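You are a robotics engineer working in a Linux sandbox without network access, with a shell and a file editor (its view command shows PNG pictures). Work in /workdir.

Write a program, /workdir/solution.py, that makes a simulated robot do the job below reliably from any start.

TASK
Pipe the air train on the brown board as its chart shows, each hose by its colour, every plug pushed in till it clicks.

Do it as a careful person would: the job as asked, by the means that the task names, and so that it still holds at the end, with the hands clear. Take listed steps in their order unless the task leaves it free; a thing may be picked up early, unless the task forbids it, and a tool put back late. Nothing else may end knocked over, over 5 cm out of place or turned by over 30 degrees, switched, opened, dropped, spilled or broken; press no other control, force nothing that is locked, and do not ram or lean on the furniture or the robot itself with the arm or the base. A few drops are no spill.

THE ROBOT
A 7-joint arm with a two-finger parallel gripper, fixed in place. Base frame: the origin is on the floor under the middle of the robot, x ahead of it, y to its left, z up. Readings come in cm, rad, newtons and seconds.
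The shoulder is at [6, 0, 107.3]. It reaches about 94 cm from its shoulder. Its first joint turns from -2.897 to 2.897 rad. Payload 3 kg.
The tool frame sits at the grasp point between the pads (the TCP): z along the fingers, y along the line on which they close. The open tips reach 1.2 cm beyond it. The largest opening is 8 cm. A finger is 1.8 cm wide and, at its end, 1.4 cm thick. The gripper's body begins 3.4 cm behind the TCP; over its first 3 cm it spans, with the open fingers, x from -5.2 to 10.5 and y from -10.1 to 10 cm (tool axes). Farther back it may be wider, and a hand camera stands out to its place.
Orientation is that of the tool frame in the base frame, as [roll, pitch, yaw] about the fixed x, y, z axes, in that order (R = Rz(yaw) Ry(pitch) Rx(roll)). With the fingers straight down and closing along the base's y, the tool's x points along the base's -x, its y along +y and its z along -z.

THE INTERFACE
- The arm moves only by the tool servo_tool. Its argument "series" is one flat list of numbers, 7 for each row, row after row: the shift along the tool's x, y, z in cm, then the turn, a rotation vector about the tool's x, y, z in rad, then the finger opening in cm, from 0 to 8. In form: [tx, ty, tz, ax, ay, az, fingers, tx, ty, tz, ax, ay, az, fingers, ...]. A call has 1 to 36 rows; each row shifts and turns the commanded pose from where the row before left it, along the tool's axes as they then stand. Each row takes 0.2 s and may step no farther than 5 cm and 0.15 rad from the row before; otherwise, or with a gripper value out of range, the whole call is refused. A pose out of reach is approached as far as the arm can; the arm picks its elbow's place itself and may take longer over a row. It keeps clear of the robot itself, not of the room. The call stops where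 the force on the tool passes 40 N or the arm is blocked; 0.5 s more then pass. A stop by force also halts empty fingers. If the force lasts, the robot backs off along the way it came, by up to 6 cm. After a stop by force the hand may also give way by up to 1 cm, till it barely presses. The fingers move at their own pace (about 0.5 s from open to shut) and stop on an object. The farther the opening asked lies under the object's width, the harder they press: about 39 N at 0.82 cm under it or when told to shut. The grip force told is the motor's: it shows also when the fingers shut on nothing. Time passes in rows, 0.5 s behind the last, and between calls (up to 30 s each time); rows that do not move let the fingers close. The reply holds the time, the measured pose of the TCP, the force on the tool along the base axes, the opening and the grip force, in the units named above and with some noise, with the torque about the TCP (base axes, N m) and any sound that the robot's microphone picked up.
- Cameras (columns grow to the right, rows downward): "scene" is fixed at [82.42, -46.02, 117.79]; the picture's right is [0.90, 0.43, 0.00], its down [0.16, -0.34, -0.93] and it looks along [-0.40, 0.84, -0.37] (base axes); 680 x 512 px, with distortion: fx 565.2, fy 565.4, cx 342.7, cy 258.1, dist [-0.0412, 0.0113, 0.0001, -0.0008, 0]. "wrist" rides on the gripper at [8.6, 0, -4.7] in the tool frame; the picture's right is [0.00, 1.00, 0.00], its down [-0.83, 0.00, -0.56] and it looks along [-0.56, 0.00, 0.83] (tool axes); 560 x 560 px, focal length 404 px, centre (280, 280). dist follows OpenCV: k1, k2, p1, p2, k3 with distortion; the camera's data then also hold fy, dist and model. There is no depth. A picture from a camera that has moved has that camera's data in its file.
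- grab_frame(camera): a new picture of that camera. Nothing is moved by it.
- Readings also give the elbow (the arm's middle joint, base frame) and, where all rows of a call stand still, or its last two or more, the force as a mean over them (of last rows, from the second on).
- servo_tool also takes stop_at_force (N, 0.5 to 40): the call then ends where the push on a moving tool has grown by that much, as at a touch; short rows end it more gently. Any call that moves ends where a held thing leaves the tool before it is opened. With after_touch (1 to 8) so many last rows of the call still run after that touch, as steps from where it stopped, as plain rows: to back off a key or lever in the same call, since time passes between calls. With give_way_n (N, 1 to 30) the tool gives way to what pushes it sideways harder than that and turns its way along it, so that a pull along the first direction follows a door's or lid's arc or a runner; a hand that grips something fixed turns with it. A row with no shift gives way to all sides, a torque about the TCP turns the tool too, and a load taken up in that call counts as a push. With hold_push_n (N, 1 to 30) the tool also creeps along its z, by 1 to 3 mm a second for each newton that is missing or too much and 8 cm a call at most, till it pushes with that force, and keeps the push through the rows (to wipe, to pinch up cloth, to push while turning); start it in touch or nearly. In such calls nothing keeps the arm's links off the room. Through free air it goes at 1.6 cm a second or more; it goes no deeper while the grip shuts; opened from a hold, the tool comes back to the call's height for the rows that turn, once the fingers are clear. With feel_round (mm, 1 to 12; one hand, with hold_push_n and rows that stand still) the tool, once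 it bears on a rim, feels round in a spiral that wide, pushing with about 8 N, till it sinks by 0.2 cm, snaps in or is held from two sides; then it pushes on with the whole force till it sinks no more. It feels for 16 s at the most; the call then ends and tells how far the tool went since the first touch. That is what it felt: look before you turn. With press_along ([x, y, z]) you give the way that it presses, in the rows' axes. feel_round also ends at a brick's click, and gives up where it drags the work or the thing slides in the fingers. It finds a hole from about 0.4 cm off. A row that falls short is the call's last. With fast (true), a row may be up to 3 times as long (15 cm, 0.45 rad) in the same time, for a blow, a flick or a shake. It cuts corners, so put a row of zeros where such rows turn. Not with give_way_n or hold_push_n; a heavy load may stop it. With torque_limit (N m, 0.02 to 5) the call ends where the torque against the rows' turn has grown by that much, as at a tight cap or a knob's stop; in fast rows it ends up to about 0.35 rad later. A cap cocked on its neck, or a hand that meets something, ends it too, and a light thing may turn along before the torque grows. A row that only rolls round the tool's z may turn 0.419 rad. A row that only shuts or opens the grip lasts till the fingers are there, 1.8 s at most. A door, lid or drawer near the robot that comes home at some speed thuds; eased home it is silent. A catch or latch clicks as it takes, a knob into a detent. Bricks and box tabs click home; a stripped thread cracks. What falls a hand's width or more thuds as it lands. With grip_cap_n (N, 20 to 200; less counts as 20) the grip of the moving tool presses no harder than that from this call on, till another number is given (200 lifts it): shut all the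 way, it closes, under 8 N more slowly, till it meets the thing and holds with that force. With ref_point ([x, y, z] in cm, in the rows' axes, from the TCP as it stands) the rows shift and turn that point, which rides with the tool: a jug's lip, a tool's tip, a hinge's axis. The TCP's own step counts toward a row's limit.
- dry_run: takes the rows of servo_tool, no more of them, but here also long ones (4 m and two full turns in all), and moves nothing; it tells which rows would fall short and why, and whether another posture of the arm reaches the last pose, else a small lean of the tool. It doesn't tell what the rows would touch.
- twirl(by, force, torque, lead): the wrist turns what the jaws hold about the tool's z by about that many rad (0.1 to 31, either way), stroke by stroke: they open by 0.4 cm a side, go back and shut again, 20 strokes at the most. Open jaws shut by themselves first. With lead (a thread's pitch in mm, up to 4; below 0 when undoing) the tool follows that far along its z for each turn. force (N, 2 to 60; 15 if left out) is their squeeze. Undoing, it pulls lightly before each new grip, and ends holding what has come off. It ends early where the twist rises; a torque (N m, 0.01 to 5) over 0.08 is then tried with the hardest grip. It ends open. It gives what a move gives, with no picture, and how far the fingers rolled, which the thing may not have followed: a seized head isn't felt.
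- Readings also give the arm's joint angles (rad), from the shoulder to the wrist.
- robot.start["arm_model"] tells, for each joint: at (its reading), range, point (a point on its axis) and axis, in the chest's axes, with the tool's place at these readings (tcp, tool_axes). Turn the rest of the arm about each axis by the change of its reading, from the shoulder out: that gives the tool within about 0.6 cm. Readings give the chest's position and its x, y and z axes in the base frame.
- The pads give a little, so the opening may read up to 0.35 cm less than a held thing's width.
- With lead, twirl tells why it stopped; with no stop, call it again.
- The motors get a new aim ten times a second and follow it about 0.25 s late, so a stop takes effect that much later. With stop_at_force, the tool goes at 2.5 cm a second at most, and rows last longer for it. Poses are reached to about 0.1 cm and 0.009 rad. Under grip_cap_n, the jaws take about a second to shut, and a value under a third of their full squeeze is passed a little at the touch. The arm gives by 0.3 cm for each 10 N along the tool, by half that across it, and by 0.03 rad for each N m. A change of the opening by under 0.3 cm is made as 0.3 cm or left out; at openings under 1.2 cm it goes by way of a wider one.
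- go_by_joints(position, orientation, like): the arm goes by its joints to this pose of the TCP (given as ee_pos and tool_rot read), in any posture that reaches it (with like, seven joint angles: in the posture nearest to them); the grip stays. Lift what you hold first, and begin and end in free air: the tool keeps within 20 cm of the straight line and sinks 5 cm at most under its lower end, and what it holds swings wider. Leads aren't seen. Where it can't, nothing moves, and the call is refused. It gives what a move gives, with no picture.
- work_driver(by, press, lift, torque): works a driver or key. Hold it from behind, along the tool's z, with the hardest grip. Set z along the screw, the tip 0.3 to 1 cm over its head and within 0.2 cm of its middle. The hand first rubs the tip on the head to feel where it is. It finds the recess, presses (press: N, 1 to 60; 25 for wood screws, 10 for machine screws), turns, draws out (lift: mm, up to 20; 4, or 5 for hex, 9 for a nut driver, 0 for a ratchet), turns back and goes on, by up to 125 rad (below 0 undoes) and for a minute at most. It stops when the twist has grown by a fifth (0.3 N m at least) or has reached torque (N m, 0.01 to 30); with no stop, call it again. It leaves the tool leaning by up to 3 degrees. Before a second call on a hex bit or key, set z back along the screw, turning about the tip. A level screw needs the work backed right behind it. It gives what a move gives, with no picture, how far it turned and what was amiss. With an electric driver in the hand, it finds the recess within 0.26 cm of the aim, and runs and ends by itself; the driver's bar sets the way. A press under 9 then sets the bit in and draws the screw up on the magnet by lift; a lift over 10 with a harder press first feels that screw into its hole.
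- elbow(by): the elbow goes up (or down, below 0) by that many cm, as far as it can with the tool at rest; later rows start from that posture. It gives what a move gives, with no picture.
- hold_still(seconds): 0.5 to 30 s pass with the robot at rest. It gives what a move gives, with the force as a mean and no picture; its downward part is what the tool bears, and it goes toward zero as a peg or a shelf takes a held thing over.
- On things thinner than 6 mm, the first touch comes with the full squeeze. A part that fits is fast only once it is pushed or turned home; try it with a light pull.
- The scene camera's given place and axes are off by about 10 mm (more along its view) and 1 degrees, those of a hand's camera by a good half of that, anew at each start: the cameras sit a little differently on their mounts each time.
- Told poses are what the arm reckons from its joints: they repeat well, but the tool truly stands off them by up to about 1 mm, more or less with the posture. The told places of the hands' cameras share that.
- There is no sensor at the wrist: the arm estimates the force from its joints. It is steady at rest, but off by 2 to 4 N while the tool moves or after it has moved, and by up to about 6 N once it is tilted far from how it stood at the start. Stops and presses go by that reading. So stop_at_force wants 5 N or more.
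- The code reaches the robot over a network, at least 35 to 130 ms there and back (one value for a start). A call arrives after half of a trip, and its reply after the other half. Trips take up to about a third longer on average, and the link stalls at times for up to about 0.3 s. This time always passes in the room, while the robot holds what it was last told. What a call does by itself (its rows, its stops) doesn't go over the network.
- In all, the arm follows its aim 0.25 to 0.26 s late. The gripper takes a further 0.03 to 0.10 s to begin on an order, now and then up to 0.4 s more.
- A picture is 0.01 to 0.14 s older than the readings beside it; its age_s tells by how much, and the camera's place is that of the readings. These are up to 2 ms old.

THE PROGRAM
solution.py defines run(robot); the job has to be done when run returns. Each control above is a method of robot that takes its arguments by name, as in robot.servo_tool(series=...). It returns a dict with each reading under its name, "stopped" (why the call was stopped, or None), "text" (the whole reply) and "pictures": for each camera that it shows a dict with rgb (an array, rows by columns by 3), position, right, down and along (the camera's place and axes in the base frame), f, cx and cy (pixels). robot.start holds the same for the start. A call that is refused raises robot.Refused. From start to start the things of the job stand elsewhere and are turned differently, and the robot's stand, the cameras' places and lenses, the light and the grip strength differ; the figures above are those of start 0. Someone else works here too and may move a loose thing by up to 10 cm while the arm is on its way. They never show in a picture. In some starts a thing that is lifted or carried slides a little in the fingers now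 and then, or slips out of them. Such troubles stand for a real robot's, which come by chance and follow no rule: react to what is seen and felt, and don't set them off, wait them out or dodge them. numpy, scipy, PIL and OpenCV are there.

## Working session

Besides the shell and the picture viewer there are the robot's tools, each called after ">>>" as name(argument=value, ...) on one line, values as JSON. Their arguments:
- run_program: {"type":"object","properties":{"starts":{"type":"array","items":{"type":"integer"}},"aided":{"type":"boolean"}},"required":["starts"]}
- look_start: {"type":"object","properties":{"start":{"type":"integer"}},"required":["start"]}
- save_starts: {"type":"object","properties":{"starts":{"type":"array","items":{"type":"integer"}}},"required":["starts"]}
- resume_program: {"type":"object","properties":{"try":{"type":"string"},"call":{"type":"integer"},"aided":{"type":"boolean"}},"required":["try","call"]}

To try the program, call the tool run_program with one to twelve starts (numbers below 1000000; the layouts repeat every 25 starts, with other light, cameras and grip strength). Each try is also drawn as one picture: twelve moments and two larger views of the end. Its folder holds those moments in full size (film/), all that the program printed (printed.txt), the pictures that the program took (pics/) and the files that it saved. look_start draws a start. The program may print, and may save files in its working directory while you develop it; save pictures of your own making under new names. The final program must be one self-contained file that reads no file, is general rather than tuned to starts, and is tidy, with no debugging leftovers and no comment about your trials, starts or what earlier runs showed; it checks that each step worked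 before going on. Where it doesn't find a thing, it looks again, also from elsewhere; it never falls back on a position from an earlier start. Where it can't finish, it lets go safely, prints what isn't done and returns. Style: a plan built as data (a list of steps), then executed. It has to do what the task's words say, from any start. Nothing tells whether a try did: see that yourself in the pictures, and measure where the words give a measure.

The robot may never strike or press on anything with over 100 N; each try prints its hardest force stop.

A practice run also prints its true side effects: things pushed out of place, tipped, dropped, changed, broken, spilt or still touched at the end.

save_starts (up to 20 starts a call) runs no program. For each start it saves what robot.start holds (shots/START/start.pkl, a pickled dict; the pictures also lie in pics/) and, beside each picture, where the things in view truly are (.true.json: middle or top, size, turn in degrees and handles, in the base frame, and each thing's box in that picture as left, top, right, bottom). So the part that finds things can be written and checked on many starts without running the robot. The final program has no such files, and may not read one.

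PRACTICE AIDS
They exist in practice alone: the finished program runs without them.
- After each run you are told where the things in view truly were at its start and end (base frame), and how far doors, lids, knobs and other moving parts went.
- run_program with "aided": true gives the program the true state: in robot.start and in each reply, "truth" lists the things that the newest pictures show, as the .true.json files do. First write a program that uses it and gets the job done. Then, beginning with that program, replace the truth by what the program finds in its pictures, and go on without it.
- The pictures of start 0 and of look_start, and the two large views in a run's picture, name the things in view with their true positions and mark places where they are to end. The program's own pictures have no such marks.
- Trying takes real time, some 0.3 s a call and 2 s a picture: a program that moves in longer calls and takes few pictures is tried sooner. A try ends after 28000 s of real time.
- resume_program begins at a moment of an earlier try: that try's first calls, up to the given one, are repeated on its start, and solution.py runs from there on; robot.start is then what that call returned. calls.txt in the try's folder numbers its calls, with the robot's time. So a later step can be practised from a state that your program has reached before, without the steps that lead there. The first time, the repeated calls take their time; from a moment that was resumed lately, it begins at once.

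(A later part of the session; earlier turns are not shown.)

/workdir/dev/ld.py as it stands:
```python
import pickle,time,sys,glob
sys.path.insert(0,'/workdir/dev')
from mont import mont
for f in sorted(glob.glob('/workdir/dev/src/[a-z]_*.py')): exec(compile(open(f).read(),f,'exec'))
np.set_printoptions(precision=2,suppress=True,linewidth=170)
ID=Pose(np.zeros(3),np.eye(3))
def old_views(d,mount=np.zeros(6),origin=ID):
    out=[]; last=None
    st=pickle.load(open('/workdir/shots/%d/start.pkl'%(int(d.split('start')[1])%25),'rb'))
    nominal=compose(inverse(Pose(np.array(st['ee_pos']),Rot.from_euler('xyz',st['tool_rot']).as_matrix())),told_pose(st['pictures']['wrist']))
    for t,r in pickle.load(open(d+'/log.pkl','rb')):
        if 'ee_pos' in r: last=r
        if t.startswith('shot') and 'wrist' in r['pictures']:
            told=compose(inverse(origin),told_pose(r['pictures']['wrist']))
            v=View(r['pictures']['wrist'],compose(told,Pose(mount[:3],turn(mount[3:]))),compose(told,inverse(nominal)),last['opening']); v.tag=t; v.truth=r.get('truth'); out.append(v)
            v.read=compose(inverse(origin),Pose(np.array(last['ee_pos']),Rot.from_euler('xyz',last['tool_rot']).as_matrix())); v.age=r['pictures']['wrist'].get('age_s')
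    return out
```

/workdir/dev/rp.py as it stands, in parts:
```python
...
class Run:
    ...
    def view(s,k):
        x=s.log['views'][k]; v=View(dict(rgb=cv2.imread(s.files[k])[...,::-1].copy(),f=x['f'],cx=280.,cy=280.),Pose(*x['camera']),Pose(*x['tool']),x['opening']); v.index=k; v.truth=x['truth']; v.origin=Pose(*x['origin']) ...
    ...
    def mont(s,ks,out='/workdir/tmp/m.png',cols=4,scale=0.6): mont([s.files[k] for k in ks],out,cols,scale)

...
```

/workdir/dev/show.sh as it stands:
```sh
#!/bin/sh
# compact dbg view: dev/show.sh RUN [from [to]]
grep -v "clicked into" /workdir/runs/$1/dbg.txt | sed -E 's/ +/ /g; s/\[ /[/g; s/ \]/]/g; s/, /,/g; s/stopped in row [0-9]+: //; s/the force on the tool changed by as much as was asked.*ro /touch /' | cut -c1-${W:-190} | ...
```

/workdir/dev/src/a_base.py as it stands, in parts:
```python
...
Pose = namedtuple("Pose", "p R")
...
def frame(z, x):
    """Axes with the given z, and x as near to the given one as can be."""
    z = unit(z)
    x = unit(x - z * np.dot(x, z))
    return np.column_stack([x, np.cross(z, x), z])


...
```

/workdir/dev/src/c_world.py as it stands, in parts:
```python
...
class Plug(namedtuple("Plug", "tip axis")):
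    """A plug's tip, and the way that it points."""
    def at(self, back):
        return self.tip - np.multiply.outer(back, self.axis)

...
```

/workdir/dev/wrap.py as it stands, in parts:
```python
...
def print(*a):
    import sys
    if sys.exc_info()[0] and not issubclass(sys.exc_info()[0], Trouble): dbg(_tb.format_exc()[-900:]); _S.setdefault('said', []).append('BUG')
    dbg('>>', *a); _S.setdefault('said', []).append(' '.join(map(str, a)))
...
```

```bash
cd /workdir; for s in 8 14; do echo "=== $s"; W=200 dev/show.sh 024_start$s | grep -v refused | grep -v '^ ' | head -70; done
```

```text
=== 8
[34 #29 v9] board [35.24 50.38 74.05] shoulder [14.94 -56.3 33.23] mount [0.11 -0.42 0.39]
[64 #54 v17] survey {'red': [(True,38),(True,38)],'yellow': [(True,38),(True,38)],'green': [(True,38),(True,38)],'blue': [(True,38),(True,38)],'black': [(True,38)]} set()
[98 #64 v20] located red [17,18,19] (([5.0,-16.0,0.7],[0.98,0.17,0.02]),38,[5.9,-6.8]) (([4.9,-11.2,0.7],[0.99,0.17,0.01]),38,[-6.6,-5.7]) err [0.1,0.2]
[98 #64 v20] pick [4.94 -11.17 0.72] way [-0.01 0.1 -0.99] skew -24 slant 45 3.4 room 0.6 hose 0.42 FOAM IN 50 [-6.56 0. -5.7] 1s
[116 #75 v22] held [1.8 -0.03 3.51] change [0.31 -0.13 0.27] th 44.8 w 1.38
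[140 #92 v24] into FOAM IN depths [0.46 1.43] off [0.04 0.04]
[163 #109 v27] located red [24,25,26] (([22.0,-4.5,5.7],[0.15,0.22,-0.96]),15,np.False_) err [0.2]
[163 #109 v27] pick [22.03 -4.47 5.73] way [-0.37 0.92 0.16] skew 0 slant 45 3.4 room 0.8 hose 0.25 FLOW OUT 0 1s
[210 #139 v31] into FLOW OUT depths [0.43 1.39] off [0.02 -0.04]
[228 #152 v34] located yellow [31,32,33] (([16.1,-12.6,0.8],[-1.0,0.03,-0.04]),38,[-6.5,-5.9]) (([16.9,-7.8,0.8],[-1.0,0.02,-0.01]),38,[5.6,-6.3]) err [0.2,0.3]
[228 #152 v34] pick [16.06 -12.6 0.79] way [0.04 0.1 -0.99] skew 16 slant 45 3.4 room 0.6 hose 1.20 FOAM OUT 50 [-6.47 0. -5.94] 1s
[246 #162 v36] held [1.78 -0.22 3.43] change [0.25 -0.16 0.22] th 44.8 w 1.38
[276 #181 v38] into FOAM OUT depths [0.41 1.43] off [0.11 0.01]
[296 #196 v41] located yellow [38,39,40] (([25.2,-4.0,5.6],[0.16,0.21,-0.96]),15,np.False_) err [0.1]
[296 #196 v41] pick [25.16 -3.98 5.64] way [-0.24 0.96 0.17] skew 0 slant 45 3.4 room 0.5 hose 0.50 TRAP IN 10 0s
[332 #222 v45] into TRAP IN depths [0.44 1.38] off [-0.02 0.01]
[347 #234 v48] located green [45,46,47] (([55.9,-12.7,0.8],[0.53,-0.85,0.02]),38,[5.0,-5.9]) (([58.2,-12.4,0.8],[0.37,-0.93,0.01]),38,[-5.7,-5.2]) err [0.1,0.1]
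[347 #234 v48] MOVE arc 2 [56.6 -8.51 0.32] z [0. 0. -1.] by [2.74 0.62 -0.] turn 6 top 5 2s
[386 #258 v52] located green [49,50,51] (([61.3,-11.7,0.8],[0.46,-0.89,0.01]),38,[-6.2,-5.9]) (([56.0,-13.3,0.8],[0.39,-0.92,0.0]),38,[5.8,-6.5]) err [0.1,0.1]
[386 #258 v52] pick [61.31 -11.68 0.76] way [0. -0.01 -1.] skew 0 slant 45 3.4 room 0.9 hose 0.39 METER IN 50 [-6.16 0. -5.9] 0s
[425 #285 v56] into METER IN depths [0.47 1.4] off [0.07 0.06]
[444 #298 v59] located green [56,57,58] (([32.0,-4.2,4.5],[0.15,0.2,-0.97]),14,np.False_) err [0.1]
[444 #298 v59] pick [32. -4.15 4.54] way [-0.03 0.98 0.2] skew 16 slant 49 3.4 room 0.3 hose 0.38 TRAP OUT 0 1s
[476 #321 v63] held [1.85 0.01 3.37] change [0.2 -0.01 0.18] th 49.2 w 1.41
[484 #326 v63] into TRAP OUT depths [0.37 1.64] off [-0.05 -0.07]
[499 #338 v66] located blue [63,64,65] (([37.6,-16.7,0.8],[-0.63,-0.77,0.08]),38,[-5.0,-6.6]) (([35.1,-16.3,0.8],[-0.5,-0.86,0.08]),38,[5.3,-4.7]) err [0.2,0.1]
[499 #338 v66] pick [37.64 -16.68 0.82] way [-0.13 0. -0.99] skew 16 slant 45 3.4 room 0.2 hose 0.11 DRYER OUT 50 [-4.97 0. -6.64] 2s
[516 #349 v68] held [1.7 -0.36 3.38] change [0.15 -0.28 0.11] th 45.0 w 1.38
[530 #358 v68] other posture [-0.29 0.01 0.47 2.68 -1.39 -0.24 1.07] [0.16 0.01 0.02 2.68 -1.4 -0.25 1.08]
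[557 #374 v70] into DRYER OUT depths [-0.02 0.68 0.63 1.38] off [0.18 -0.08]
[578 #390 v73] located blue [70,71,72] (([9.0,-4.6,4.8],[0.16,0.14,-0.98]),15,np.False_) err [0.1]
[578 #390 v73] pick [8.96 -4.57 4.77] way [-0.23 0.97 0.1] skew 24 slant 45 3.4 room 0.9 hose 0.77 FLOW IN 0 1s
[599 #403 v75] held [2.03 -0.2 3.18] change [0.22 -0.25 0.19] th 45.4 w 1.41
[677 #434 v77] >> pipe the blue hose: the blue plug doesn't click in FLOW IN
[687 #440 v77] into FLOW IN depths [-0.01 0.4 0.4 0.65 1.09 1.96 2.23 2.27 2.32 2.22 2.34 2.17 0.25 7.22] off [8.05 -4.59]
[748 #484 v89] located blue [86,87,88] (None,75,None) err [] truth [[7.8,-3.1,5.9],[12.2,0.1,12.1]]
[748 #484 v89] UNPLUG
[760 #490 v89] ! servo_tool [] touch [-2.3,-6.7,-1.1] w 2.19
[761 #491 v89] ! servo_tool [] touch [-1.9,-8.3,1.3] w 2.16
[764 #491 v89] >> pipe the blue hose: the open hand stopped short of its grasp
[830 #538 v101] located blue [98,99,100] (None,47,None) err [] truth [[7.8,-3.1,5.9],[12.2,0.1,12.1]]
[830 #538 v101] UNPLUG
[842 #543 v101] ! servo_tool [] touch [-1.7,-6.1,5.0] w 2.16
[849 #546 v101] ! servo_tool ['heard: pop'] [0.9,-2.4,-3.6] w 1.35
[865 #555 v101] laid down [47.61 -14.76 6.18]
[876 #565 v104] located blue [101,102,103] (([41.6,-11.5,1.2],[-0.81,-0.45,-0.39]),38,[7.5,-11.0]) (([42.2,-14.9,0.9],[-1.0,0.07,-0.06]),38,[-7.1,-9.3]) err [0.2,0.3]
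[876 #565 v104] pick [42.17 -14.88 0.94] way [0.06 -0. -1.] skew 0 slant 45 2.4 room 1.1 hose 0.92 DRYER OUT 30 [-7.12 0. -9.32] 1s
[930 #598 v108] into DRYER OUT depths [0.07 0.83 0.82 1.41] off [0.03 0.25]
[997 #643 v120] located blue [117,118,119] (None,75,None) err [] truth [[6.9,1.0,6.6],[12.3,0.1,12.1]]
[997 #643 v120] UNPLUG
[1017 #653 v120] ! servo_tool ['heard: pop'] [0.4,-1.6,-1.5] w 1.38
[1027 #658 v120] other posture [0.13 0.41 -0.15 2. 0.58 1.39 0.44] [0.17 0.19 -0.06 2.25 0.56 1.14 0.12]
[1027 #658 v120] ! go_by_joints [] the held thing left the tool; the commanded pose is now the measured one [2.7,-4.3,-5.8] w 0.0
[1038 #661 v120] laid down [40.6 -15.07 8.17]
[1088 #702 v132] located blue [129,130,131] (([3.3,-6.8,1.0],[0.87,0.49,-0.07]),38,[-8.5,-10.0]) err [0.2] truth [[3.3,-6.7,0.8],[-1.9,-19.7,-19.5]]
[1088 #702 v132] pick [3.31 -6.84 0.97] way [-0.16 0.15 -0.98] skew -24 slant 45 3.4 room 0.3 hose 0.34 DRYER OUT 50 [-8.5 0. -9.99] 2s
[1105 #711 v133] >> pipe the blue hose: the fingers closed to 1.17 cm
[1121 #724 v136] located blue [133,134,135] (([2.9,-6.6,0.9],[0.89,0.45,-0.05]),38,[-8.5,-11.1]) err [0.2] truth [[2.9,-6.4,0.8],[-2.1,-19.6,-19.4]]
[1121 #724 v136] MOVE arc 18 [-4.03 -23.8 0.32] z [0. 0. -1.] by [63.03 8.77 0.78] turn -2 top 30 3s
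[1135 #729 v137] >> pipe the blue hose: the blue hose is no longer where it was
[1155 #744 v140] located blue [137,138,139] (([2.9,-6.6,0.9],[0.9,0.43,-0.02]),38,[-8.5,-6.0]) err [0.2] truth [[2.9,-6.4,0.8],[-2.1,-19.6,-19.4]]
[1155 #744 v140] MOVE arc 18 [-4.01 -23.67 0.32] z [0. 0. -1.] by [63.01 8.64 0.78] turn -0 top 30 3s
[1169 #749 v141] >> pipe the blue hose: the blue hose is no longer where it was
[1190 #766 v144] located black [141,142,143] (([-27.7,-12.0,0.8],[-0.06,-1.0,0.02]),38,[8.5,-6.5]) err [0.1]
[1190 #766 v144] pick [-27.7 -12.02 0.78] way [-0. -0.02 -1.] skew 0 slant 45 3.4 room 0.9 hose 0.37 DRYER IN 10 0s
[1229 #793 v148] into DRYER IN depths [0.48 1.42] off [0. -0.03]
[1295 #841 v160] located blue [157,158,159] (([2.9,-6.6,0.9],[0.9,0.43,-0.04]),38,[-8.5,-7.3]) err [0.2] truth [[2.9,-6.4,0.8],[-2.1,-19.6,-19.4]]
[1295 #841 v160] MOVE arc 18 [-4.03 -23.67 0.32] z [0. 0. -1.] by [63.03 8.64 0.78] turn 0 top 30 3s
[1308 #846 v161] >> check the blue hose: the blue hose is no longer where it was
[1325 #859 v164] located blue [161,162,163] (([2.9,-6.6,0.9],[0.91,0.42,-0.03]),38,[-8.5,-9.1]) err [0.2] truth [[2.9,-6.4,0.8],[-2.1,-19.6,-19.4]]
=== 14
[33 #30 v9] board [31.7 54.02 73.99] shoulder [20.05 -56.36 33.31] mount [-0.43 -0.15 -0.51]
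[62 #56 v17] survey {'red': [(True,38),(True,38)],'yellow': [(True,38),(True,38)],'green': [(True,38),(True,26)],'blue': [(True,38),(True,38)],'black': [(True,38)]} set()
[93 #67 v20] located red [17,18,19] (([13.0,-16.9,0.8],[0.96,0.27,-0.01]),38,[5.8,-6.4]) (([12.5,-12.1,0.8],[0.96,0.28,-0.02]),38,[-6.1,-5.4]) err [0.1,0.2]
[93 #67 v20] pick [12.45 -12.11 0.79] way [-0.05 0.09 -0.99] skew 0 slant 45 3.4 room 0.5 hose 1.01 FOAM IN 50 [-6.14 0. -5.45] 1s
[133 #94 v24] into FOAM IN depths [0.44 1.31] off [-0. 0.03]
[160 #112 v27] located red [24,25,26] (([21.4,-4.2,6.5],[0.16,0.19,-0.97]),15,np.False_) err [0.1]
[160 #112 v27] pick [21.45 -4.17 6.52] way [-0.03 0.98 0.19] skew -24 slant 45 3.4 room 0.8 hose 0.81 FLOW OUT 0 2s
[177 #122 v29] held [2.18 0.15 3.18] change [0.32 0.12 0.25] th 44.8 w 1.39
[199 #139 v31] into FLOW OUT depths [0.06 0.8 0.78 1.32] off [-0.08 -0.11]
[214 #151 v34] located yellow [31,32,33] (([19.9,-15.9,1.0],[-0.98,-0.17,-0.07]),38,[-6.5,-6.5]) (([19.7,-11.0,0.9],[-0.98,-0.17,-0.06]),38,[5.2,-6.2]) err [0.3,0.2]
[214 #151 v34] pick [19.91 -15.88 0.95] way [0.07 0.01 -1.] skew 0 slant 45 3.4 room 1.1 hose 1.10 FOAM OUT 50 [-6.48 0. -6.49] 0s
[284 #187 v38] into FOAM OUT depths [-0.04 0.36 0.34 0.68 0.71 0.74 0.78 0.8 0.85 1.47] off [-0.05 0.42]
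[304 #203 v41] located yellow [38,39,40] (([25.2,-4.0,5.7],[0.15,0.22,-0.97]),15,np.False_) err [0.1]
[304 #203 v41] pick [25.2 -3.97 5.75] way [-0.24 0.96 0.18] skew 8 slant 45 3.4 room 0.4 hose 0.51 TRAP IN 10 1s
[339 #228 v45] into TRAP IN depths [0.61 1.34] off [0.08 -0.06]
[357 #242 v48] located green [45,46,47] (([53.4,2.1,1.0],[0.55,-0.83,-0.09]),38,[6.7,-7.0]) (([59.4,5.5,0.8],[0.65,-0.76,0.0]),38,[-7.0,-6.2]) err [0.2,0.1]
[357 #242 v48] MOVE arc -2 [59.23 5.72 0.84] z [0. -0. -1.] by [6.63 -16.4 0.] turn -12 top 5 2s
[396 #266 v52] located green [49,50,51] (([65.6,-10.8,0.8],[0.13,-0.99,-0.0]),38,[-8.5,-7.1]) (([51.5,-5.8,0.8],[-0.53,-0.85,-0.05]),38,[8.5,-6.8]) err [0.1,0.0]
[396 #266 v52] pick [65.61 -10.82 0.77] way [-0. 0. -1.] skew 0 slant 45 3.4 room 0.9 hose 0.59 METER IN 50 [-8.5 0. -7.05] 0s
[434 #292 v56] into METER IN depths [0.42 1.33] off [-0.03 -0.04]
[452 #306 v59] located green [56,57,58] (([31.1,-3.0,3.6],[0.23,0.16,-0.96]),38,np.False_) err [0.1]
[452 #306 v59] UNPLUG
[468 #314 v59] ! servo_tool ['heard: pop'] [0.5,-0.8,-0.1] w 1.39
[483 #321 v59] laid down [47.62 -15.91 6.25]
[496 #332 v62] located green [59,60,61] (([42.8,-7.0,1.0],[-0.96,0.24,-0.15]),38,[6.2,-6.1]) (([42.3,-15.9,1.0],[-0.99,0.05,-0.09]),38,[-8.5,-9.4]) err [0.1,0.3]
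[496 #332 v62] pick [42.3 -15.93 1.03] way [0.09 -0. -1.] skew 0 slant 45 3.4 room 1.2 hose 1.38 METER IN 30 [-8.5 0. -9.39] 0s
[554 #364 v66] into METER IN depths [0.24 0.84 0.83 1.37] off [0.05 -0.15]
[569 #376 v69] located green [66,67,68] (([30.4,-3.3,3.6],[0.24,0.07,-0.97]),38,np.False_) err [0.1]
[569 #376 v69] pick [30.4 -3.33 3.6] way [-0.22 0.98 0.02] skew 0 slant 45 2.4 room 0.3 hose 0.65 TRAP OUT 0 1s
[600 #400 v73] into TRAP OUT depths [0.47 1.32] off [0.03 -0.02]
[616 #412 v76] located blue [73,74,75] (([46.1,-8.9,1.0],[-0.99,-0.07,-0.09]),38,[-4.1,-6.0]) (([46.0,-11.2,1.0],[-0.81,-0.55,0.2]),38,[4.3,-4.0]) err [0.2,0.1]
[616 #412 v76] pick [46.11 -8.89 0.95] way [0.1 -0.2 -0.97] skew -8 slant 45 3.4 room 0.8 hose 1.09 DRYER OUT 50 [-4.06 0. -6.03] 1s
[629 #419 v77] ! servo_tool [] touch [-1.2,1.7,1.7] w 3.39
[631 #419 v77] >> pipe the blue hose: the open hand stopped short of its grasp
[646 #432 v80] located blue [77,78,79] (([46.1,-9.0,0.8],[-0.99,-0.08,-0.06]),38,[-3.9,-5.5]) (([46.0,-11.4,0.8],[-0.81,-0.56,0.19]),38,[3.4,-4.0]) err [0.1,0.1]
[646 #432 v80] MOVE arc 2 [50.41 -8.46 0.32] z [0. 0. -1.] by [-0.74 2.89 -0.] turn -12 top 5 2s
[686 #457 v84] located blue [81,82,83] (([44.4,-6.5,0.9],[-0.93,-0.27,0.25]),38,[3.6,-4.0]) (([45.3,-4.6,1.0],[-0.97,0.22,-0.07]),38,[-4.1,-5.8]) err [0.1,0.1]
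[686 #457 v84] pick [45.27 -4.58 0.95] way [0.02 -0.22 -0.98] skew 0 slant 45 3.4 room 0.8 hose 0.78 DRYER OUT 50 [-4.13 0. -5.79] 1s
[702 #464 v85] >> pipe the blue hose: the open hand stopped short of its grasp
[718 #477 v88] located blue [85,86,87] (([44.5,-6.7,1.2],[-0.98,-0.2,0.06]),38,[1.5,-4.0]) (([45.3,-4.6,1.0],[-0.97,0.22,-0.06]),38,[-4.1,-5.6]) err [0.3,0.1]
[718 #477 v88] MOVE arc 2 [49.56 -5.45 0.32] z [0. 0. -1.] by [0.17 3.01 -0.] turn -12 top 5 2s
[755 #501 v92] located blue [89,90,91] (([44.5,-1.6,1.0],[-0.98,0.15,0.11]),38,[1.7,-4.0]) (([46.0,0.0,0.8],[-0.84,0.54,-0.04]),38,[-3.8,-5.8]) err [0.2,0.0]
[755 #501 v92] MOVE arc 2 [49.92 -2.44 0.32] z [0. 0. -1.] by [1.55 1.39 -0.] turn -12 top 5 2s
[792 #526 v96] located blue [93,94,95] (([46.6,1.3,1.0],[-0.88,0.46,0.1]),38,[3.3,-4.0]) (([48.6,2.4,0.8],[-0.64,0.76,-0.05]),38,[-4.0,-5.5]) err [0.2,0.1]
[792 #526 v96] pick [46.64 1.34 1.01] way [-0.04 0.14 -0.99] skew -24 slant 45 3.4 room 0.9 hose 0.81 FLOW IN 0 [3.27 0. -4.] 3s
[809 #534 v97] >> pipe the blue hose: the open hand stopped short of its grasp
[823 #546 v100] located blue [97,98,99] (([46.7,1.3,0.9],[-0.9,0.41,0.15]),38,[2.5,-4.0]) (([48.7,2.4,0.8],[-0.63,0.78,-0.04]),38,[-4.1,-5.3]) err [0.0,0.1]
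[823 #546 v100] MOVE arc 2 [51.33 -0.83 0.32] z [0. 0. -1.] by [1.97 0.84 -0.] turn -12 top 5 2s
[856 #568 v104] located blue [101,102,103] (([49.8,3.6,0.9],[-0.73,0.67,0.14]),38,[4.0,-4.0]) (([51.9,4.0,1.1],[-0.38,0.92,0.01]),38,[-3.9,-5.8]) err [0.1,0.1]
[856 #568 v104] pick [51.91 3.97 1.06] way [-0.2 -0.07 -0.98] skew -8 slant 45 3.4 room 0.9 hose 0.19 DRYER OUT 50 [-3.86 0. -5.76] 2s
[876 #580 v106] held [1.96 0.2 3.64] change [0.45 0.09 0.34] th 45.0 w 1.36
[878 #581 v106] >> pipe the blue hose: the arm finds no clear way to its next pose
[900 #596 v109] located blue [106,107,108] (([49.7,3.9,0.9],[-0.78,0.61,0.11]),38,[4.4,-4.3]) (([51.7,4.5,1.3],[-0.43,0.9,0.05]),38,[-4.2,-5.9]) err [0.1,0.1]
[900 #596 v109] MOVE arc 2 [53.67 0.5 0.32] z [0. 0. -1.] by [2.46 1.7 -0.] turn -12 top 5 2s
[936 #619 v113] located blue [110,111,112] (([53.4,6.8,1.0],[-0.52,0.84,0.13]),38,[2.0,-4.0]) (([55.7,6.7,0.8],[-0.14,0.99,-0.03]),38,[-3.7,-5.5]) err [0.1,0.1]
[936 #619 v113] pick [53.44 6.8 0.98] way [0.02 0.16 -0.99] skew -24 slant 45 3.4 room 0.8 hose 1.17 FLOW IN 0 [2.03 0. -4.] 3s
[953 #629 v115] held [1.35 0.21 3.18] change [-0.06 0.32 -0.07] th 44.9 w 1.36
[955 #630 v115] >> pipe the blue hose: the arm finds no clear way to its next pose
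[980 #647 v118] located black [115,116,117] (([-22.3,-13.4,0.7],[0.12,-0.99,0.03]),38,[8.5,-6.5]) err [0.1]
[980 #647 v118] pick [-22.29 -13.43 0.74] way [0. -0.03 -1.] skew 0 slant 45 3.4 room 0.9 hose 0.34 DRYER IN 10 0s
[1021 #676 v122] into DRYER IN depths [0.14 0.8 0.8 1.35] off [-0.03 -0.05]
[1086 #726 v134] located blue [131,132,133] (([53.4,6.8,0.9],[-0.74,0.66,0.14]),38,[3.7,-4.0]) (([56.3,7.7,0.8],[-0.26,0.96,-0.03]),38,[-3.6,-5.5]) err [0.1,0.1]
[1086 #726 v134] pick [53.42 6.76 0.92] way [-0.03 0.17 -0.98] skew -16 slant 45 3.4 room 0.5 hose 0.58 FLOW IN 0 [3.66 0. -4.] 2s
[1102 #736 v136] held [1.73 0.1 3.33] change [0.22 0.13 0.18] th 44.9 w 1.39
[1104 #737 v136] >> check the blue hose: the arm finds no clear way to its next pose
[1124 #752 v139] located blue [136,137,138] (([53.3,7.2,0.9],[-0.82,0.56,0.13]),38,[4.3,-4.5]) (([56.0,8.6,0.7],[-0.4,0.92,-0.03]),38,[-3.9,-5.0]) err [0.1,0.1]
[1124 #752 v139] pick [53.26 7.17 0.85] way [-0.11 0.07 -0.99] skew -24 slant 40 3.4 room 0.9 hose 1.18 FLOW IN 0 [4.31 0. -4.49] 2s
[1139 #760 v140] ! servo_tool [] the force on the tool passed its limit at 40 N (the readings are from after the stop); the c [-0.8,-1.1,1.2] w 1.36
[1141 #762 v141] held [2.23 0.31 3.37] change [0.48 0.31 0.35] th 39.9 w 1.56
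[1142 #763 v141] >> check the blue hose: the arm finds no clear way to its next pose
```

```bash
cd /workdir; cat tmp/h1.py; cat dev/ld2.py; cat tmp/ed.py
```

```text
exec(open('/workdir/dev/rp.py').read())
np.set_printoptions(precision=2,suppress=True,linewidth=200)
R=Run('024_start11')
E=[e for e in R.log['events'] if e[0]=='held']
print([t for t in R.view(23).truth if 'red' in t['name']])
ims=[]
for e in E:
    if e[2] in (21,22,23,92,127,128,129,235,236,237,241,242):
        v=R.view(e[2]); h=Plug(*e[4]); tr=[(x-v.tool.p)@v.tool.R for x in truth_plugs(v,v.origin,e[1])]; tr=min(tr,key=np.linalg.norm)
        print(e[2],e[1],'w',v.opening,'exp',Plug(*e[3]).at(2.4),'held',h.at(2.4),'true',tr)
        im=draw(v,[h.moved(v.tool)],220); cv2.putText(im,str(e[2]),(5,25),0,0.8,(0,0,255),2); ims.append(cv2.resize(im,(330,330)))
ims+=[ims[0]*0]; cv2.imwrite("/workdir/tmp/m.png",np.vstack([np.hstack(ims[i:i+4]) for i in (0,4,8)]))
exec(open('/workdir/dev/ld.py').read())
def draw(v,plugs,size=None):
    im=np.ascontiguousarray(v.rgb[...,::-1]); k=1
    if size:
        c=np.clip(v.project(plugs[0].at(2.4))[0].astype(int)-size//2,0,560-size); k=400/size
        im=cv2.resize(im[c[1]:c[1]+size,c[0]:c[0]+size],(400,400),interpolation=cv2.INTER_CUBIC)
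    else: c=np.zeros(2)
    for p in plugs:
        for x in v.project(outline(p,v)[0])[0]: cv2.circle(im,tuple((((x-c+0.5)*k-0.5)*8).astype(int).tolist()),6,(255,255,0),-1,cv2.LINE_AA,3)
    return im
def truth_plugs(v,origin,colour):
    return [origin.R.T@(np.array(t['centre'])-origin.p) for t in v.truth if t['name']==colour+' hose plug']
def sub(f,a,b):
    f='/workdir/dev/src/'+f+'.py' if '/' not in f else f
    s=open(f).read(); assert s.count(a)==1,(f,a,s.count(a)); open(f,'w').write(s.replace(a,b))
def cut(f,a,b,new):
    f='/workdir/dev/src/'+f+'.py' if '/' not in f else f
    s=open(f).read(); i=s.index(a); j=s.index(b,i) if b else len(s); open(f,'w').write(s[:i]+new+s[j:])
```

```bash
cd /workdir; cat > tmp/h2.py <<'E'
exec(open('/workdir/dev/rp.py').read())
import sys
np.set_printoptions(precision=2,suppress=True,linewidth=200)
for run in sys.argv[1:]:
  R=Run(run); print(run)
  E=[e for e in R.log['events'] if e[0]=='held']
  for e in E:
    x=R.log['views'][e[2]]; tool=Pose(*x['tool']); o=Pose(*x['origin'])
    T=[t for t in x['truth'] if t['name']==e[1]+' hose plug']
    if not T: continue
    c=[((o.R.T@(np.array(t['centre'])-o.p))-tool.p)@tool.R for t in T]; i=np.argmin([np.linalg.norm(y) for y in c]); tr=c[i]
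    h=Plug(*e[4]); ex=Plug(*e[3])
    B=frame(h.axis,np.array([1.,0,-1])) # x across (toward camera), y, z along
    tilt=np.degrees(np.arccos(-(tool.R@h.axis)[2]))
    print(e[2],e[1][:3],'w',x['opening'],'exp-true',(ex.at(2.4)-tr)@B,'held-true',(h.at(2.4)-tr)@B,'ay %.2f'%h.axis[1],'tilt %.0f'%tilt,{k:v for k,v in T[i].items() if k in('tilt',)})
E
python tmp/h2.py 024_start13 024_start8 | cut -c1-130; python - <<'E'
import pickle
l=pickle.load(open('/workdir/runs/024_start13/log.pkl','rb'))
print([t for t in l['views'][44]['truth'] if 'yellow' in t['name']])
E
```

```text
024_start13
21 red w 1.41 exp-true [-0.08  0.02 -0.08] held-true [-0.08  0.09 -0.01] ay 0.00 tilt 90 {'tilt': 91}
22 red w 1.39 exp-true [-0.04 -0.   -0.02] held-true [-0.04 -0.01 -0.05] ay 0.00 tilt 0 {'tilt': 1}
23 red w 1.39 exp-true [-0.05 -0.03 -0.09] held-true [-0.04 -0.04 -0.08] ay 0.00 tilt 0 {'tilt': 1}
28 red w 1.41 exp-true [ 0.02 -0.03 -0.32] held-true [ 0.05  0.09 -0.18] ay 0.03 tilt 14 {'tilt': 13}
29 red w 1.41 exp-true [ 0.04  0.07 -0.15] held-true [ 0.04  0.06 -0.13] ay 0.01 tilt 1 {'tilt': 2}
30 red w 1.41 exp-true [ 0.08  0.12 -0.12] held-true [ 0.09  0.11 -0.11] ay 0.01 tilt 0 {'tilt': 1}
35 yel w 1.39 exp-true [ 0.12 -0.07  0.02] held-true [ 0.12 -0.06 -0.05] ay -0.00 tilt 89 {'tilt': 90}
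36 yel w 1.39 exp-true [ 0.05  0.04 -0.17] held-true [ 0.05  0.04 -0.17] ay -0.00 tilt 0 {'tilt': 2}
37 yel w 1.39 exp-true [ 0.04  0.07 -0.13] held-true [ 0.04  0.08 -0.11] ay -0.00 tilt 0 {'tilt': 2}
42 yel w 1.39 exp-true [ 0.27 -0.02 -0.35] held-true [ 0.28  0.1  -0.19] ay 0.02 tilt 9 {'tilt': 9}
43 yel w 1.39 exp-true [-0.04  0.11 -0.26] held-true [-0.04  0.09 -0.29] ay -0.01 tilt 0 {'tilt': 14}
44 yel w 1.39 exp-true [-0.08  0.1  -0.28] held-true [-0.07  0.11 -0.27] ay -0.01 tilt 0 {'tilt': 14}
49 yel w 1.46 exp-true [ 0.01 -0.02 -0.23] held-true [ 0.01  0.03 -0.22] ay -0.00 tilt 13 {'tilt': 13}
50 yel w 1.46 exp-true [ 0.11  0.02 -0.16] held-true [ 0.11  0.01 -0.09] ay -0.00 tilt 1 {'tilt': 1}
51 yel w 1.46 exp-true [ 0.05  0.04 -0.1 ] held-true [ 0.05  0.04 -0.09] ay -0.00 tilt 0 {'tilt': 1}
60 blu w 1.39 exp-true [ 0.06 -0.07  0.1 ] held-true [0.06 0.06 0.02] ay 0.01 tilt 89 {'tilt': 90}
61 blu w 1.39 exp-true [ 0.1   0.12 -0.14] held-true [ 0.1   0.11 -0.17] ay 0.01 tilt 0 {'tilt': 1}
62 blu w 1.39 exp-true [ 0.02  0.11 -0.13] held-true [ 0.02  0.11 -0.11] ay 0.01 tilt 0 {'tilt': 1}
67 blu w 1.41 exp-true [ 0.13  0.1  -0.16] held-true [ 0.13  0.07 -0.14] ay 0.00 tilt 14 {'tilt': 14}
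68 blu w 1.41 exp-true [ 0.14  0.07 -0.1 ] held-true [ 0.14  0.07 -0.09] ay -0.00 tilt 0 {'tilt': 0}
69 blu w 1.41 exp-true [ 0.13 -0.02 -0.08] held-true [ 0.13 -0.02 -0.08] ay -0.00 tilt 0 {'tilt': 0}
78 gre w 1.39 exp-true [-0.01  0.07 -0.04] held-true [-0.01  0.07 -0.05] ay -0.00 tilt 95 {'tilt': 94}
79 gre w 1.39 exp-true [ 0.01  0.1  -0.08] held-true [ 0.01  0.09 -0.18] ay 0.01 tilt 1 {'tilt': 0}
80 gre w 1.39 exp-true [ 0.02  0.13 -0.19] held-true [ 0.02  0.15 -0.09] ay 0.00 tilt 0 {'tilt': 1}
85 gre w 1.41 exp-true [ 0.12  0.09 -0.17] held-true [ 0.12 -0.02 -0.17] ay -0.01 tilt 12 {'tilt': 13}
86 gre w 1.41 exp-true [ 0.2  -0.03 -0.23] held-true [ 0.19 -0.03 -0.14] ay -0.00 tilt 0 {'tilt': 0}
87 gre w 1.41 exp-true [ 0.15  0.01 -0.14] held-true [ 0.14  0.01 -0.02] ay -0.00 tilt 0 {'tilt': 0}
92 bla w 1.39 exp-true [-0.06 -0.12  0.12] held-true [-0.06  0.02  0.09] ay 0.00 tilt 91 {'tilt': 91}
93 bla w 1.41 exp-true [ 0.02  0.07 -0.07] held-true [ 0.02  0.06 -0.09] ay -0.01 tilt 0 {'tilt': 0}
94 bla w 1.41 exp-true [ 0.01  0.02 -0.06] held-true [ 0.01  0.02 -0.05] ay -0.01 tilt 0 {'tilt': 0}
024_start8
21 red w 1.38 exp-true [-0.03  0.28 -0.34] held-true [-0.01  0.11  0.07] ay 0.01 tilt 93 {'tilt': 92}
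22 red w 1.38 exp-true [-0.04 -0.   -0.05] held-true [-0.04  0.01 -0.06] ay 0.01 tilt 1 {'tilt': 1}
23 red w 1.38 exp-true [ 0.03 -0.   -0.13] held-true [ 0.03 -0.01 -0.14] ay 0.01 tilt 0 {'tilt': 0}
28 red w 1.47 exp-true [ 0.11  0.06 -0.04] held-true [ 0.11 -0.07 -0.09] ay -0.01 tilt 16 {'tilt': 16}
29 red w 1.44 exp-true [ 0.13 -0.08 -0.11] held-true [ 0.14 -0.08 -0.05] ay -0.01 tilt 0 {'tilt': 0}
30 red w 1.44 exp-true [ 0.11 -0.07 -0.09] held-true [ 0.11 -0.07 -0.08] ay -0.01 tilt 0 {'tilt': 0}
35 yel w 1.38 exp-true [ 0.    0.03 -0.54] held-true [ 0.02 -0.08 -0.21] ay -0.02 tilt 91 {'tilt': 91}
36 yel w 1.38 exp-true [ 0.06 -0.05 -0.04] held-true [ 0.07 -0.04 -0.04] ay -0.02 tilt 1 {'tilt': 2}
37 yel w 1.38 exp-true [ 0.12 -0.03 -0.12] held-true [ 0.13 -0.03 -0.12] ay -0.02 tilt 0 {'tilt': 1}
42 yel w 1.44 exp-true [ 0.11 -0.06 -0.12] held-true [ 0.11 -0.12 -0.17] ay -0.01 tilt 15 {'tilt': 15}
43 yel w 1.44 exp-true [ 0.07 -0.02 -0.16] held-true [ 0.07 -0.02 -0.11] ay -0.01 tilt 1 {'tilt': 1}
44 yel w 1.44 exp-true [ 0.05 -0.02 -0.14] held-true [ 0.05 -0.01 -0.14] ay -0.01 tilt 0 {'tilt': 1}
53 gre w 1.41 exp-true [ 0.02 -0.04  0.06] held-true [ 0.02 -0.1   0.01] ay -0.01 tilt 90 {'tilt': 90}
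54 gre w 1.41 exp-true [ 0.14 -0.12 -0.03] held-true [ 0.14 -0.13 -0.05] ay -0.00 tilt 0 {'tilt': 1}
55 gre w 1.38 exp-true [ 0.08 -0.09 -0.05] held-true [ 0.09 -0.07 -0.06] ay -0.01 tilt 0 {'tilt': 1}
60 gre w 1.41 exp-true [ 0.07 -0.03 -0.26] held-true [ 0.08 -0.03 -0.17] ay 0.02 tilt 13 {'tilt': 16}
61 gre w 1.41 exp-true [ 0.1  -0.04 -0.17] held-true [ 0.1  -0.05 -0.14] ay 0.02 tilt 1 {'tilt': 3}
62 gre w 1.41 exp-true [ 0.07 -0.06 -0.11] held-true [ 0.1  -0.06  0.16] ay 0.01 tilt 0 {'tilt': 3}
67 blu w 1.38 exp-true [ 0.2   0.   -0.25] held-true [ 0.22 -0.17 -0.05] ay -0.04 tilt 96 {'tilt': 90}
68 blu w 1.38 exp-true [ 0.25 -0.11 -0.07] held-true [ 0.26 -0.04 -0.09] ay -0.03 tilt 2 {'tilt': 6}
69 blu w 1.38 exp-true [ 0.25 -0.13 -0.1 ] held-true [ 0.26 -0.14 -0.05] ay -0.02 tilt 0 {'tilt': 5}
74 blu w 1.41 exp-true [ 0.28  0.06 -0.44] held-true [ 0.31 -0.13 -0.14] ay -0.02 tilt 13 {'tilt': 15}
75 blu w 1.41 exp-true [ 0.29 -0.15 -0.09] held-true [ 0.3  -0.14 -0.05] ay -0.02 tilt 1 {'tilt': 6}
76 blu w 1.41 exp-true [ 0.31 -0.12 -0.1 ] held-true [ 0.31 -0.12 -0.09] ay -0.02 tilt 0 {'tilt': 5}
105 blu w 1.38 exp-true [-0.03  0.01 -0.15] held-true [-0.03 -0.05 -0.11] ay -0.00 tilt 90 {'tilt': 93}
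106 blu w 1.38 exp-true [-0.01 -0.06 -0.03] held-true [-0.01 -0.06 -0.03] ay -0.00 tilt 0 {'tilt': 3}
107 blu w 1.38 exp-true [-0.08 -0.04 -0.01] held-true [-0.08 -0.04 -0.01] ay -0.00 tilt 0 {'tilt': 3}
145 bla w 1.38 exp-true [ 0.1  -0.09  0.05] held-true [ 0.1  -0.14 -0.09] ay -0.00 tilt 91 {'tilt': 90}
146 bla w 1.38 exp-true [ 0.07 -0.05 -0.17] held-true [ 0.07 -0.05 -0.1 ] ay 0.00 tilt 0 {'tilt': 0}
147 bla w 1.38 exp-true [ 0.06 -0.   -0.04] held-true [ 0.07 -0.01 -0.03] ay 0.00 tilt 0 {'tilt': 1}
[{'name': 'yellow air hose', 'centre': [66.8, -7.0, 97.1], 'corners': [[65.7, -13.7, 88.4], [65.7, -13.7, 88.4], [67.0, -1.4, 93.1], [66.1, -1.3, 88.8]], 'top_z': 104.7}, {'name': 'yellow hose plug', 'centre': [65.6, -13.7, 86.1], 'size': [1.5, 1.5, 4.8], 'yaw': 49.0, 'tilt': 1, 'foot_top_z': [83.7, 88.5]}, {'name': 'yellow hose plug', 'centre': [65.5, -1.4, 86.6], 'size': [1.5, 1.5, 4.8], 'yaw': 56.0, 'tilt': 14, 'foot_top_z': [84.0, 89.2]}]
```

```bash
cd /workdir; python tmp/h2.py 024_start7 024_start9 024_start14 024_start11 | awk '{ if (NF==1) print; else { n=$NF; sub(/}/,"",n); t=$(NF-2); if ((t-n)>2.5 || (n-t)>2.5) print } }' | cut -c1-130; cat > tmp/h3.py <<'E'
exec(open('/workdir/dev/rp.py').read())
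import sys
ims=[]
for a in sys.argv[1:]:
    r,k=a.split(':'); R=Run('024_start'+r); v=R.view(int(k))
    im=cv2.resize(np.ascontiguousarray(v.rgb[290:560,190:370,::-1]),None,fx=2,fy=2,interpolation=cv2.INTER_CUBIC); cv2.putText(im,a,(5,25),0,0.8,(0,0,255),2); ims.append(im)
while len(ims)%4: ims.append(ims[0]*0)
cv2.imwrite("/workdir/tmp/m.png",np.vstack([np.hstack(ims[i:i+4]) for i in range(0,len(ims),4)]))
E
python tmp/h3.py 13:37 13:44 13:62 8:76 7:57 7:58 7:59 9:65
```

```text
024_start7
59 blu w 1.37 exp-true [-0.05  0.01 -0.03] held-true [-0.25  0.06  0.15] ay -0.04 tilt 11 {'tilt': 2}
69 blu w 1.39 exp-true [-0.15  0.04 -0.11] held-true [-0.16  0.04 -0.04] ay 0.00 tilt 0 {'tilt': 3}
70 blu w 1.39 exp-true [-0.1   0.06 -0.04] held-true [-0.1   0.05 -0.05] ay 0.01 tilt 0 {'tilt': 3}
93 gre w 1.42 exp-true [-0.55  0.05 -0.04] held-true [-0.54  0.13 -0.01] ay 0.03 tilt 1 {'tilt': 4}
94 gre w 1.42 exp-true [-0.55  0.14  0.03] held-true [-0.55  0.14  0.04] ay 0.02 tilt 0 {'tilt': 3}
024_start9
024_start14
36 yel w 1.39 exp-true [-0.13  0.03 -0.05] held-true [-0.12  0.01 -0.06] ay 0.02 tilt 1 {'tilt': 7}
37 yel w 1.39 exp-true [-0.08 -0.05 -0.01] held-true [-0.08 -0.05  0.01] ay 0.01 tilt 0 {'tilt': 7}
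64 gre w 1.43 exp-true [ 0.18 -0.05 -0.12] held-true [ 0.18 -0.05 -0.12] ay 0.01 tilt 0 {'tilt': 3}
135 blu w 1.39 exp-true [ 0.08  0.01 -0.38] held-true [ 0.1   0.13 -0.1 ] ay 0.01 tilt 97 {'tilt': 93}
024_start11
91 yel w 1.39 exp-true [-0.21  0.03 -0.05] held-true [ 0.73 -0.03 -0.07] ay 0.02 tilt 1 {'tilt': 4}
92 yel w 1.39 exp-true [ 0.73  0.01 -0.01] held-true [ 0.73  0.05 -0.01] ay -0.00 tilt 1 {'tilt': 5}
121 yel w 1.39 exp-true [ 0.   -0.14 -0.06] held-true [ 0.01 -0.11 -0.01] ay 0.01 tilt 1 {'tilt': 4}
122 yel w 1.39 exp-true [ 0.01 -0.16  0.03] held-true [ 0.01 -0.16  0.03] ay 0.01 tilt 0 {'tilt': 4}
139 gre w 1.4 exp-true [ 0.09 -0.05 -0.01] held-true [ 0.09 -0.05 -0.01] ay 0.01 tilt 0 {'tilt': 3}
140 gre w 1.4 exp-true [0.15 0.01 0.  ] held-true [0.15 0.01 0.  ] ay 0.00 tilt 0 {'tilt': 3}
```

View /workdir/tmp/m.png

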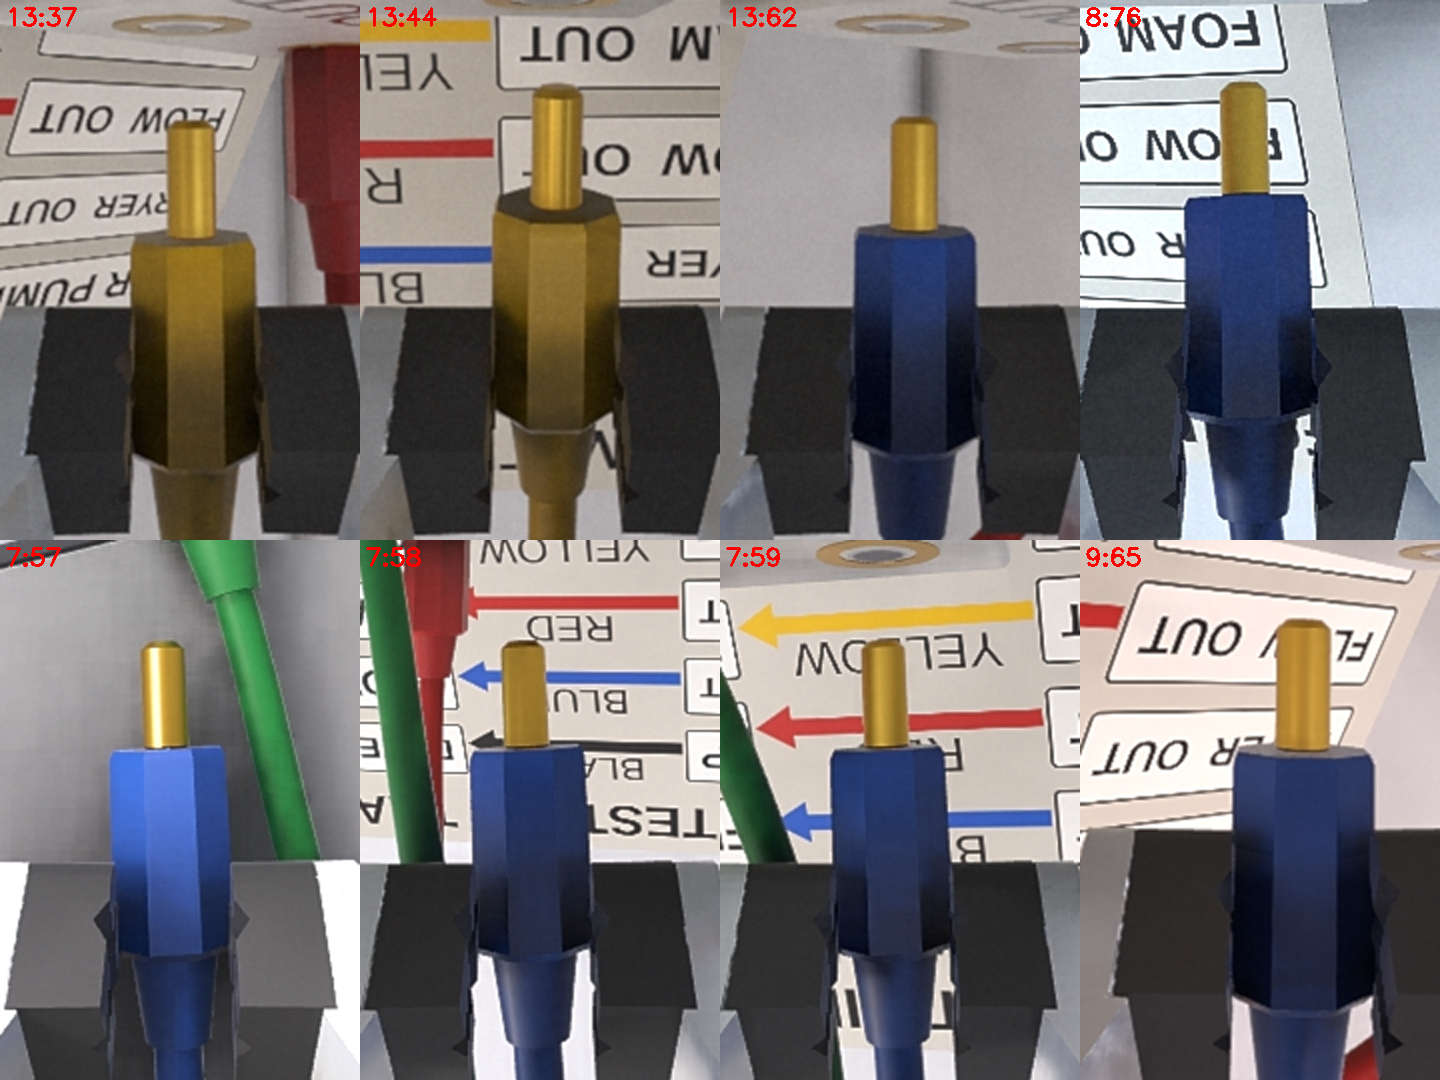

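```bash
cd /workdir; python tmp/h2.py 024_start9 | grep -E '^(6[3-5]|7[0-2]) '; sed -n '338,357p' runs/024_start9/calls.txt | cut -c1-260; python - <<'E'
exec(open('/workdir/dev/rp.py').read())
R=Run('024_start9'); R.mont([65,72],cols=2,scale=1.0)
E
```

```text
63 blu w 1.39 exp-true [ 0.07 -0.07 -0.04] held-true [ 0.08  0.01 -0.01] ay 0.01 tilt 90 {'tilt': 91}
64 blu w 1.39 exp-true [-0.02 -0.08  0.01] held-true [-0.01 -0.1  -0.01] ay 0.01 tilt 1 {'tilt': 2}
65 blu w 1.39 exp-true [-0.02 -0.05 -0.09] held-true [-0.01 -0.05 -0.08] ay 0.01 tilt 0 {'tilt': 1}
70 blu w 1.39 exp-true [ 0.15 -0.02 -0.14] held-true [ 0.16  0.05 -0.09] ay 0.01 tilt 90 {'tilt': 90}
71 blu w 1.39 exp-true [ 0.03 -0.05  0.02] held-true [ 0.04 -0.07  0.01] ay 0.01 tilt 1 {'tilt': 1}
72 blu w 1.39 exp-true [ 0.06 -0.07  0.01] held-true [ 0.06 -0.07  0.02] ay 0.01 tilt 0 {'tilt': 1}
338 457.4 s servo_tool
339 458.6 s hold_still
340 458.6 s grab_frame
341 459.7 s servo_tool
342 460.4 s servo_tool
343 462.8 s servo_tool
344 472.4 s servo_tool
345 473.1 s servo_tool
346 490.3 s servo_tool
347 491.0 s servo_tool
348 492.8 s servo_tool
349 494.7 s servo_tool
350 497.4 s servo_tool
351 499.6 s servo_tool
352 502.1 s servo_tool
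353 505.0 s servo_tool
354 509.6 s servo_tool
355 514.9 s servo_tool
356 520.9 s servo_tool
357 524.8 s servo_tool
```

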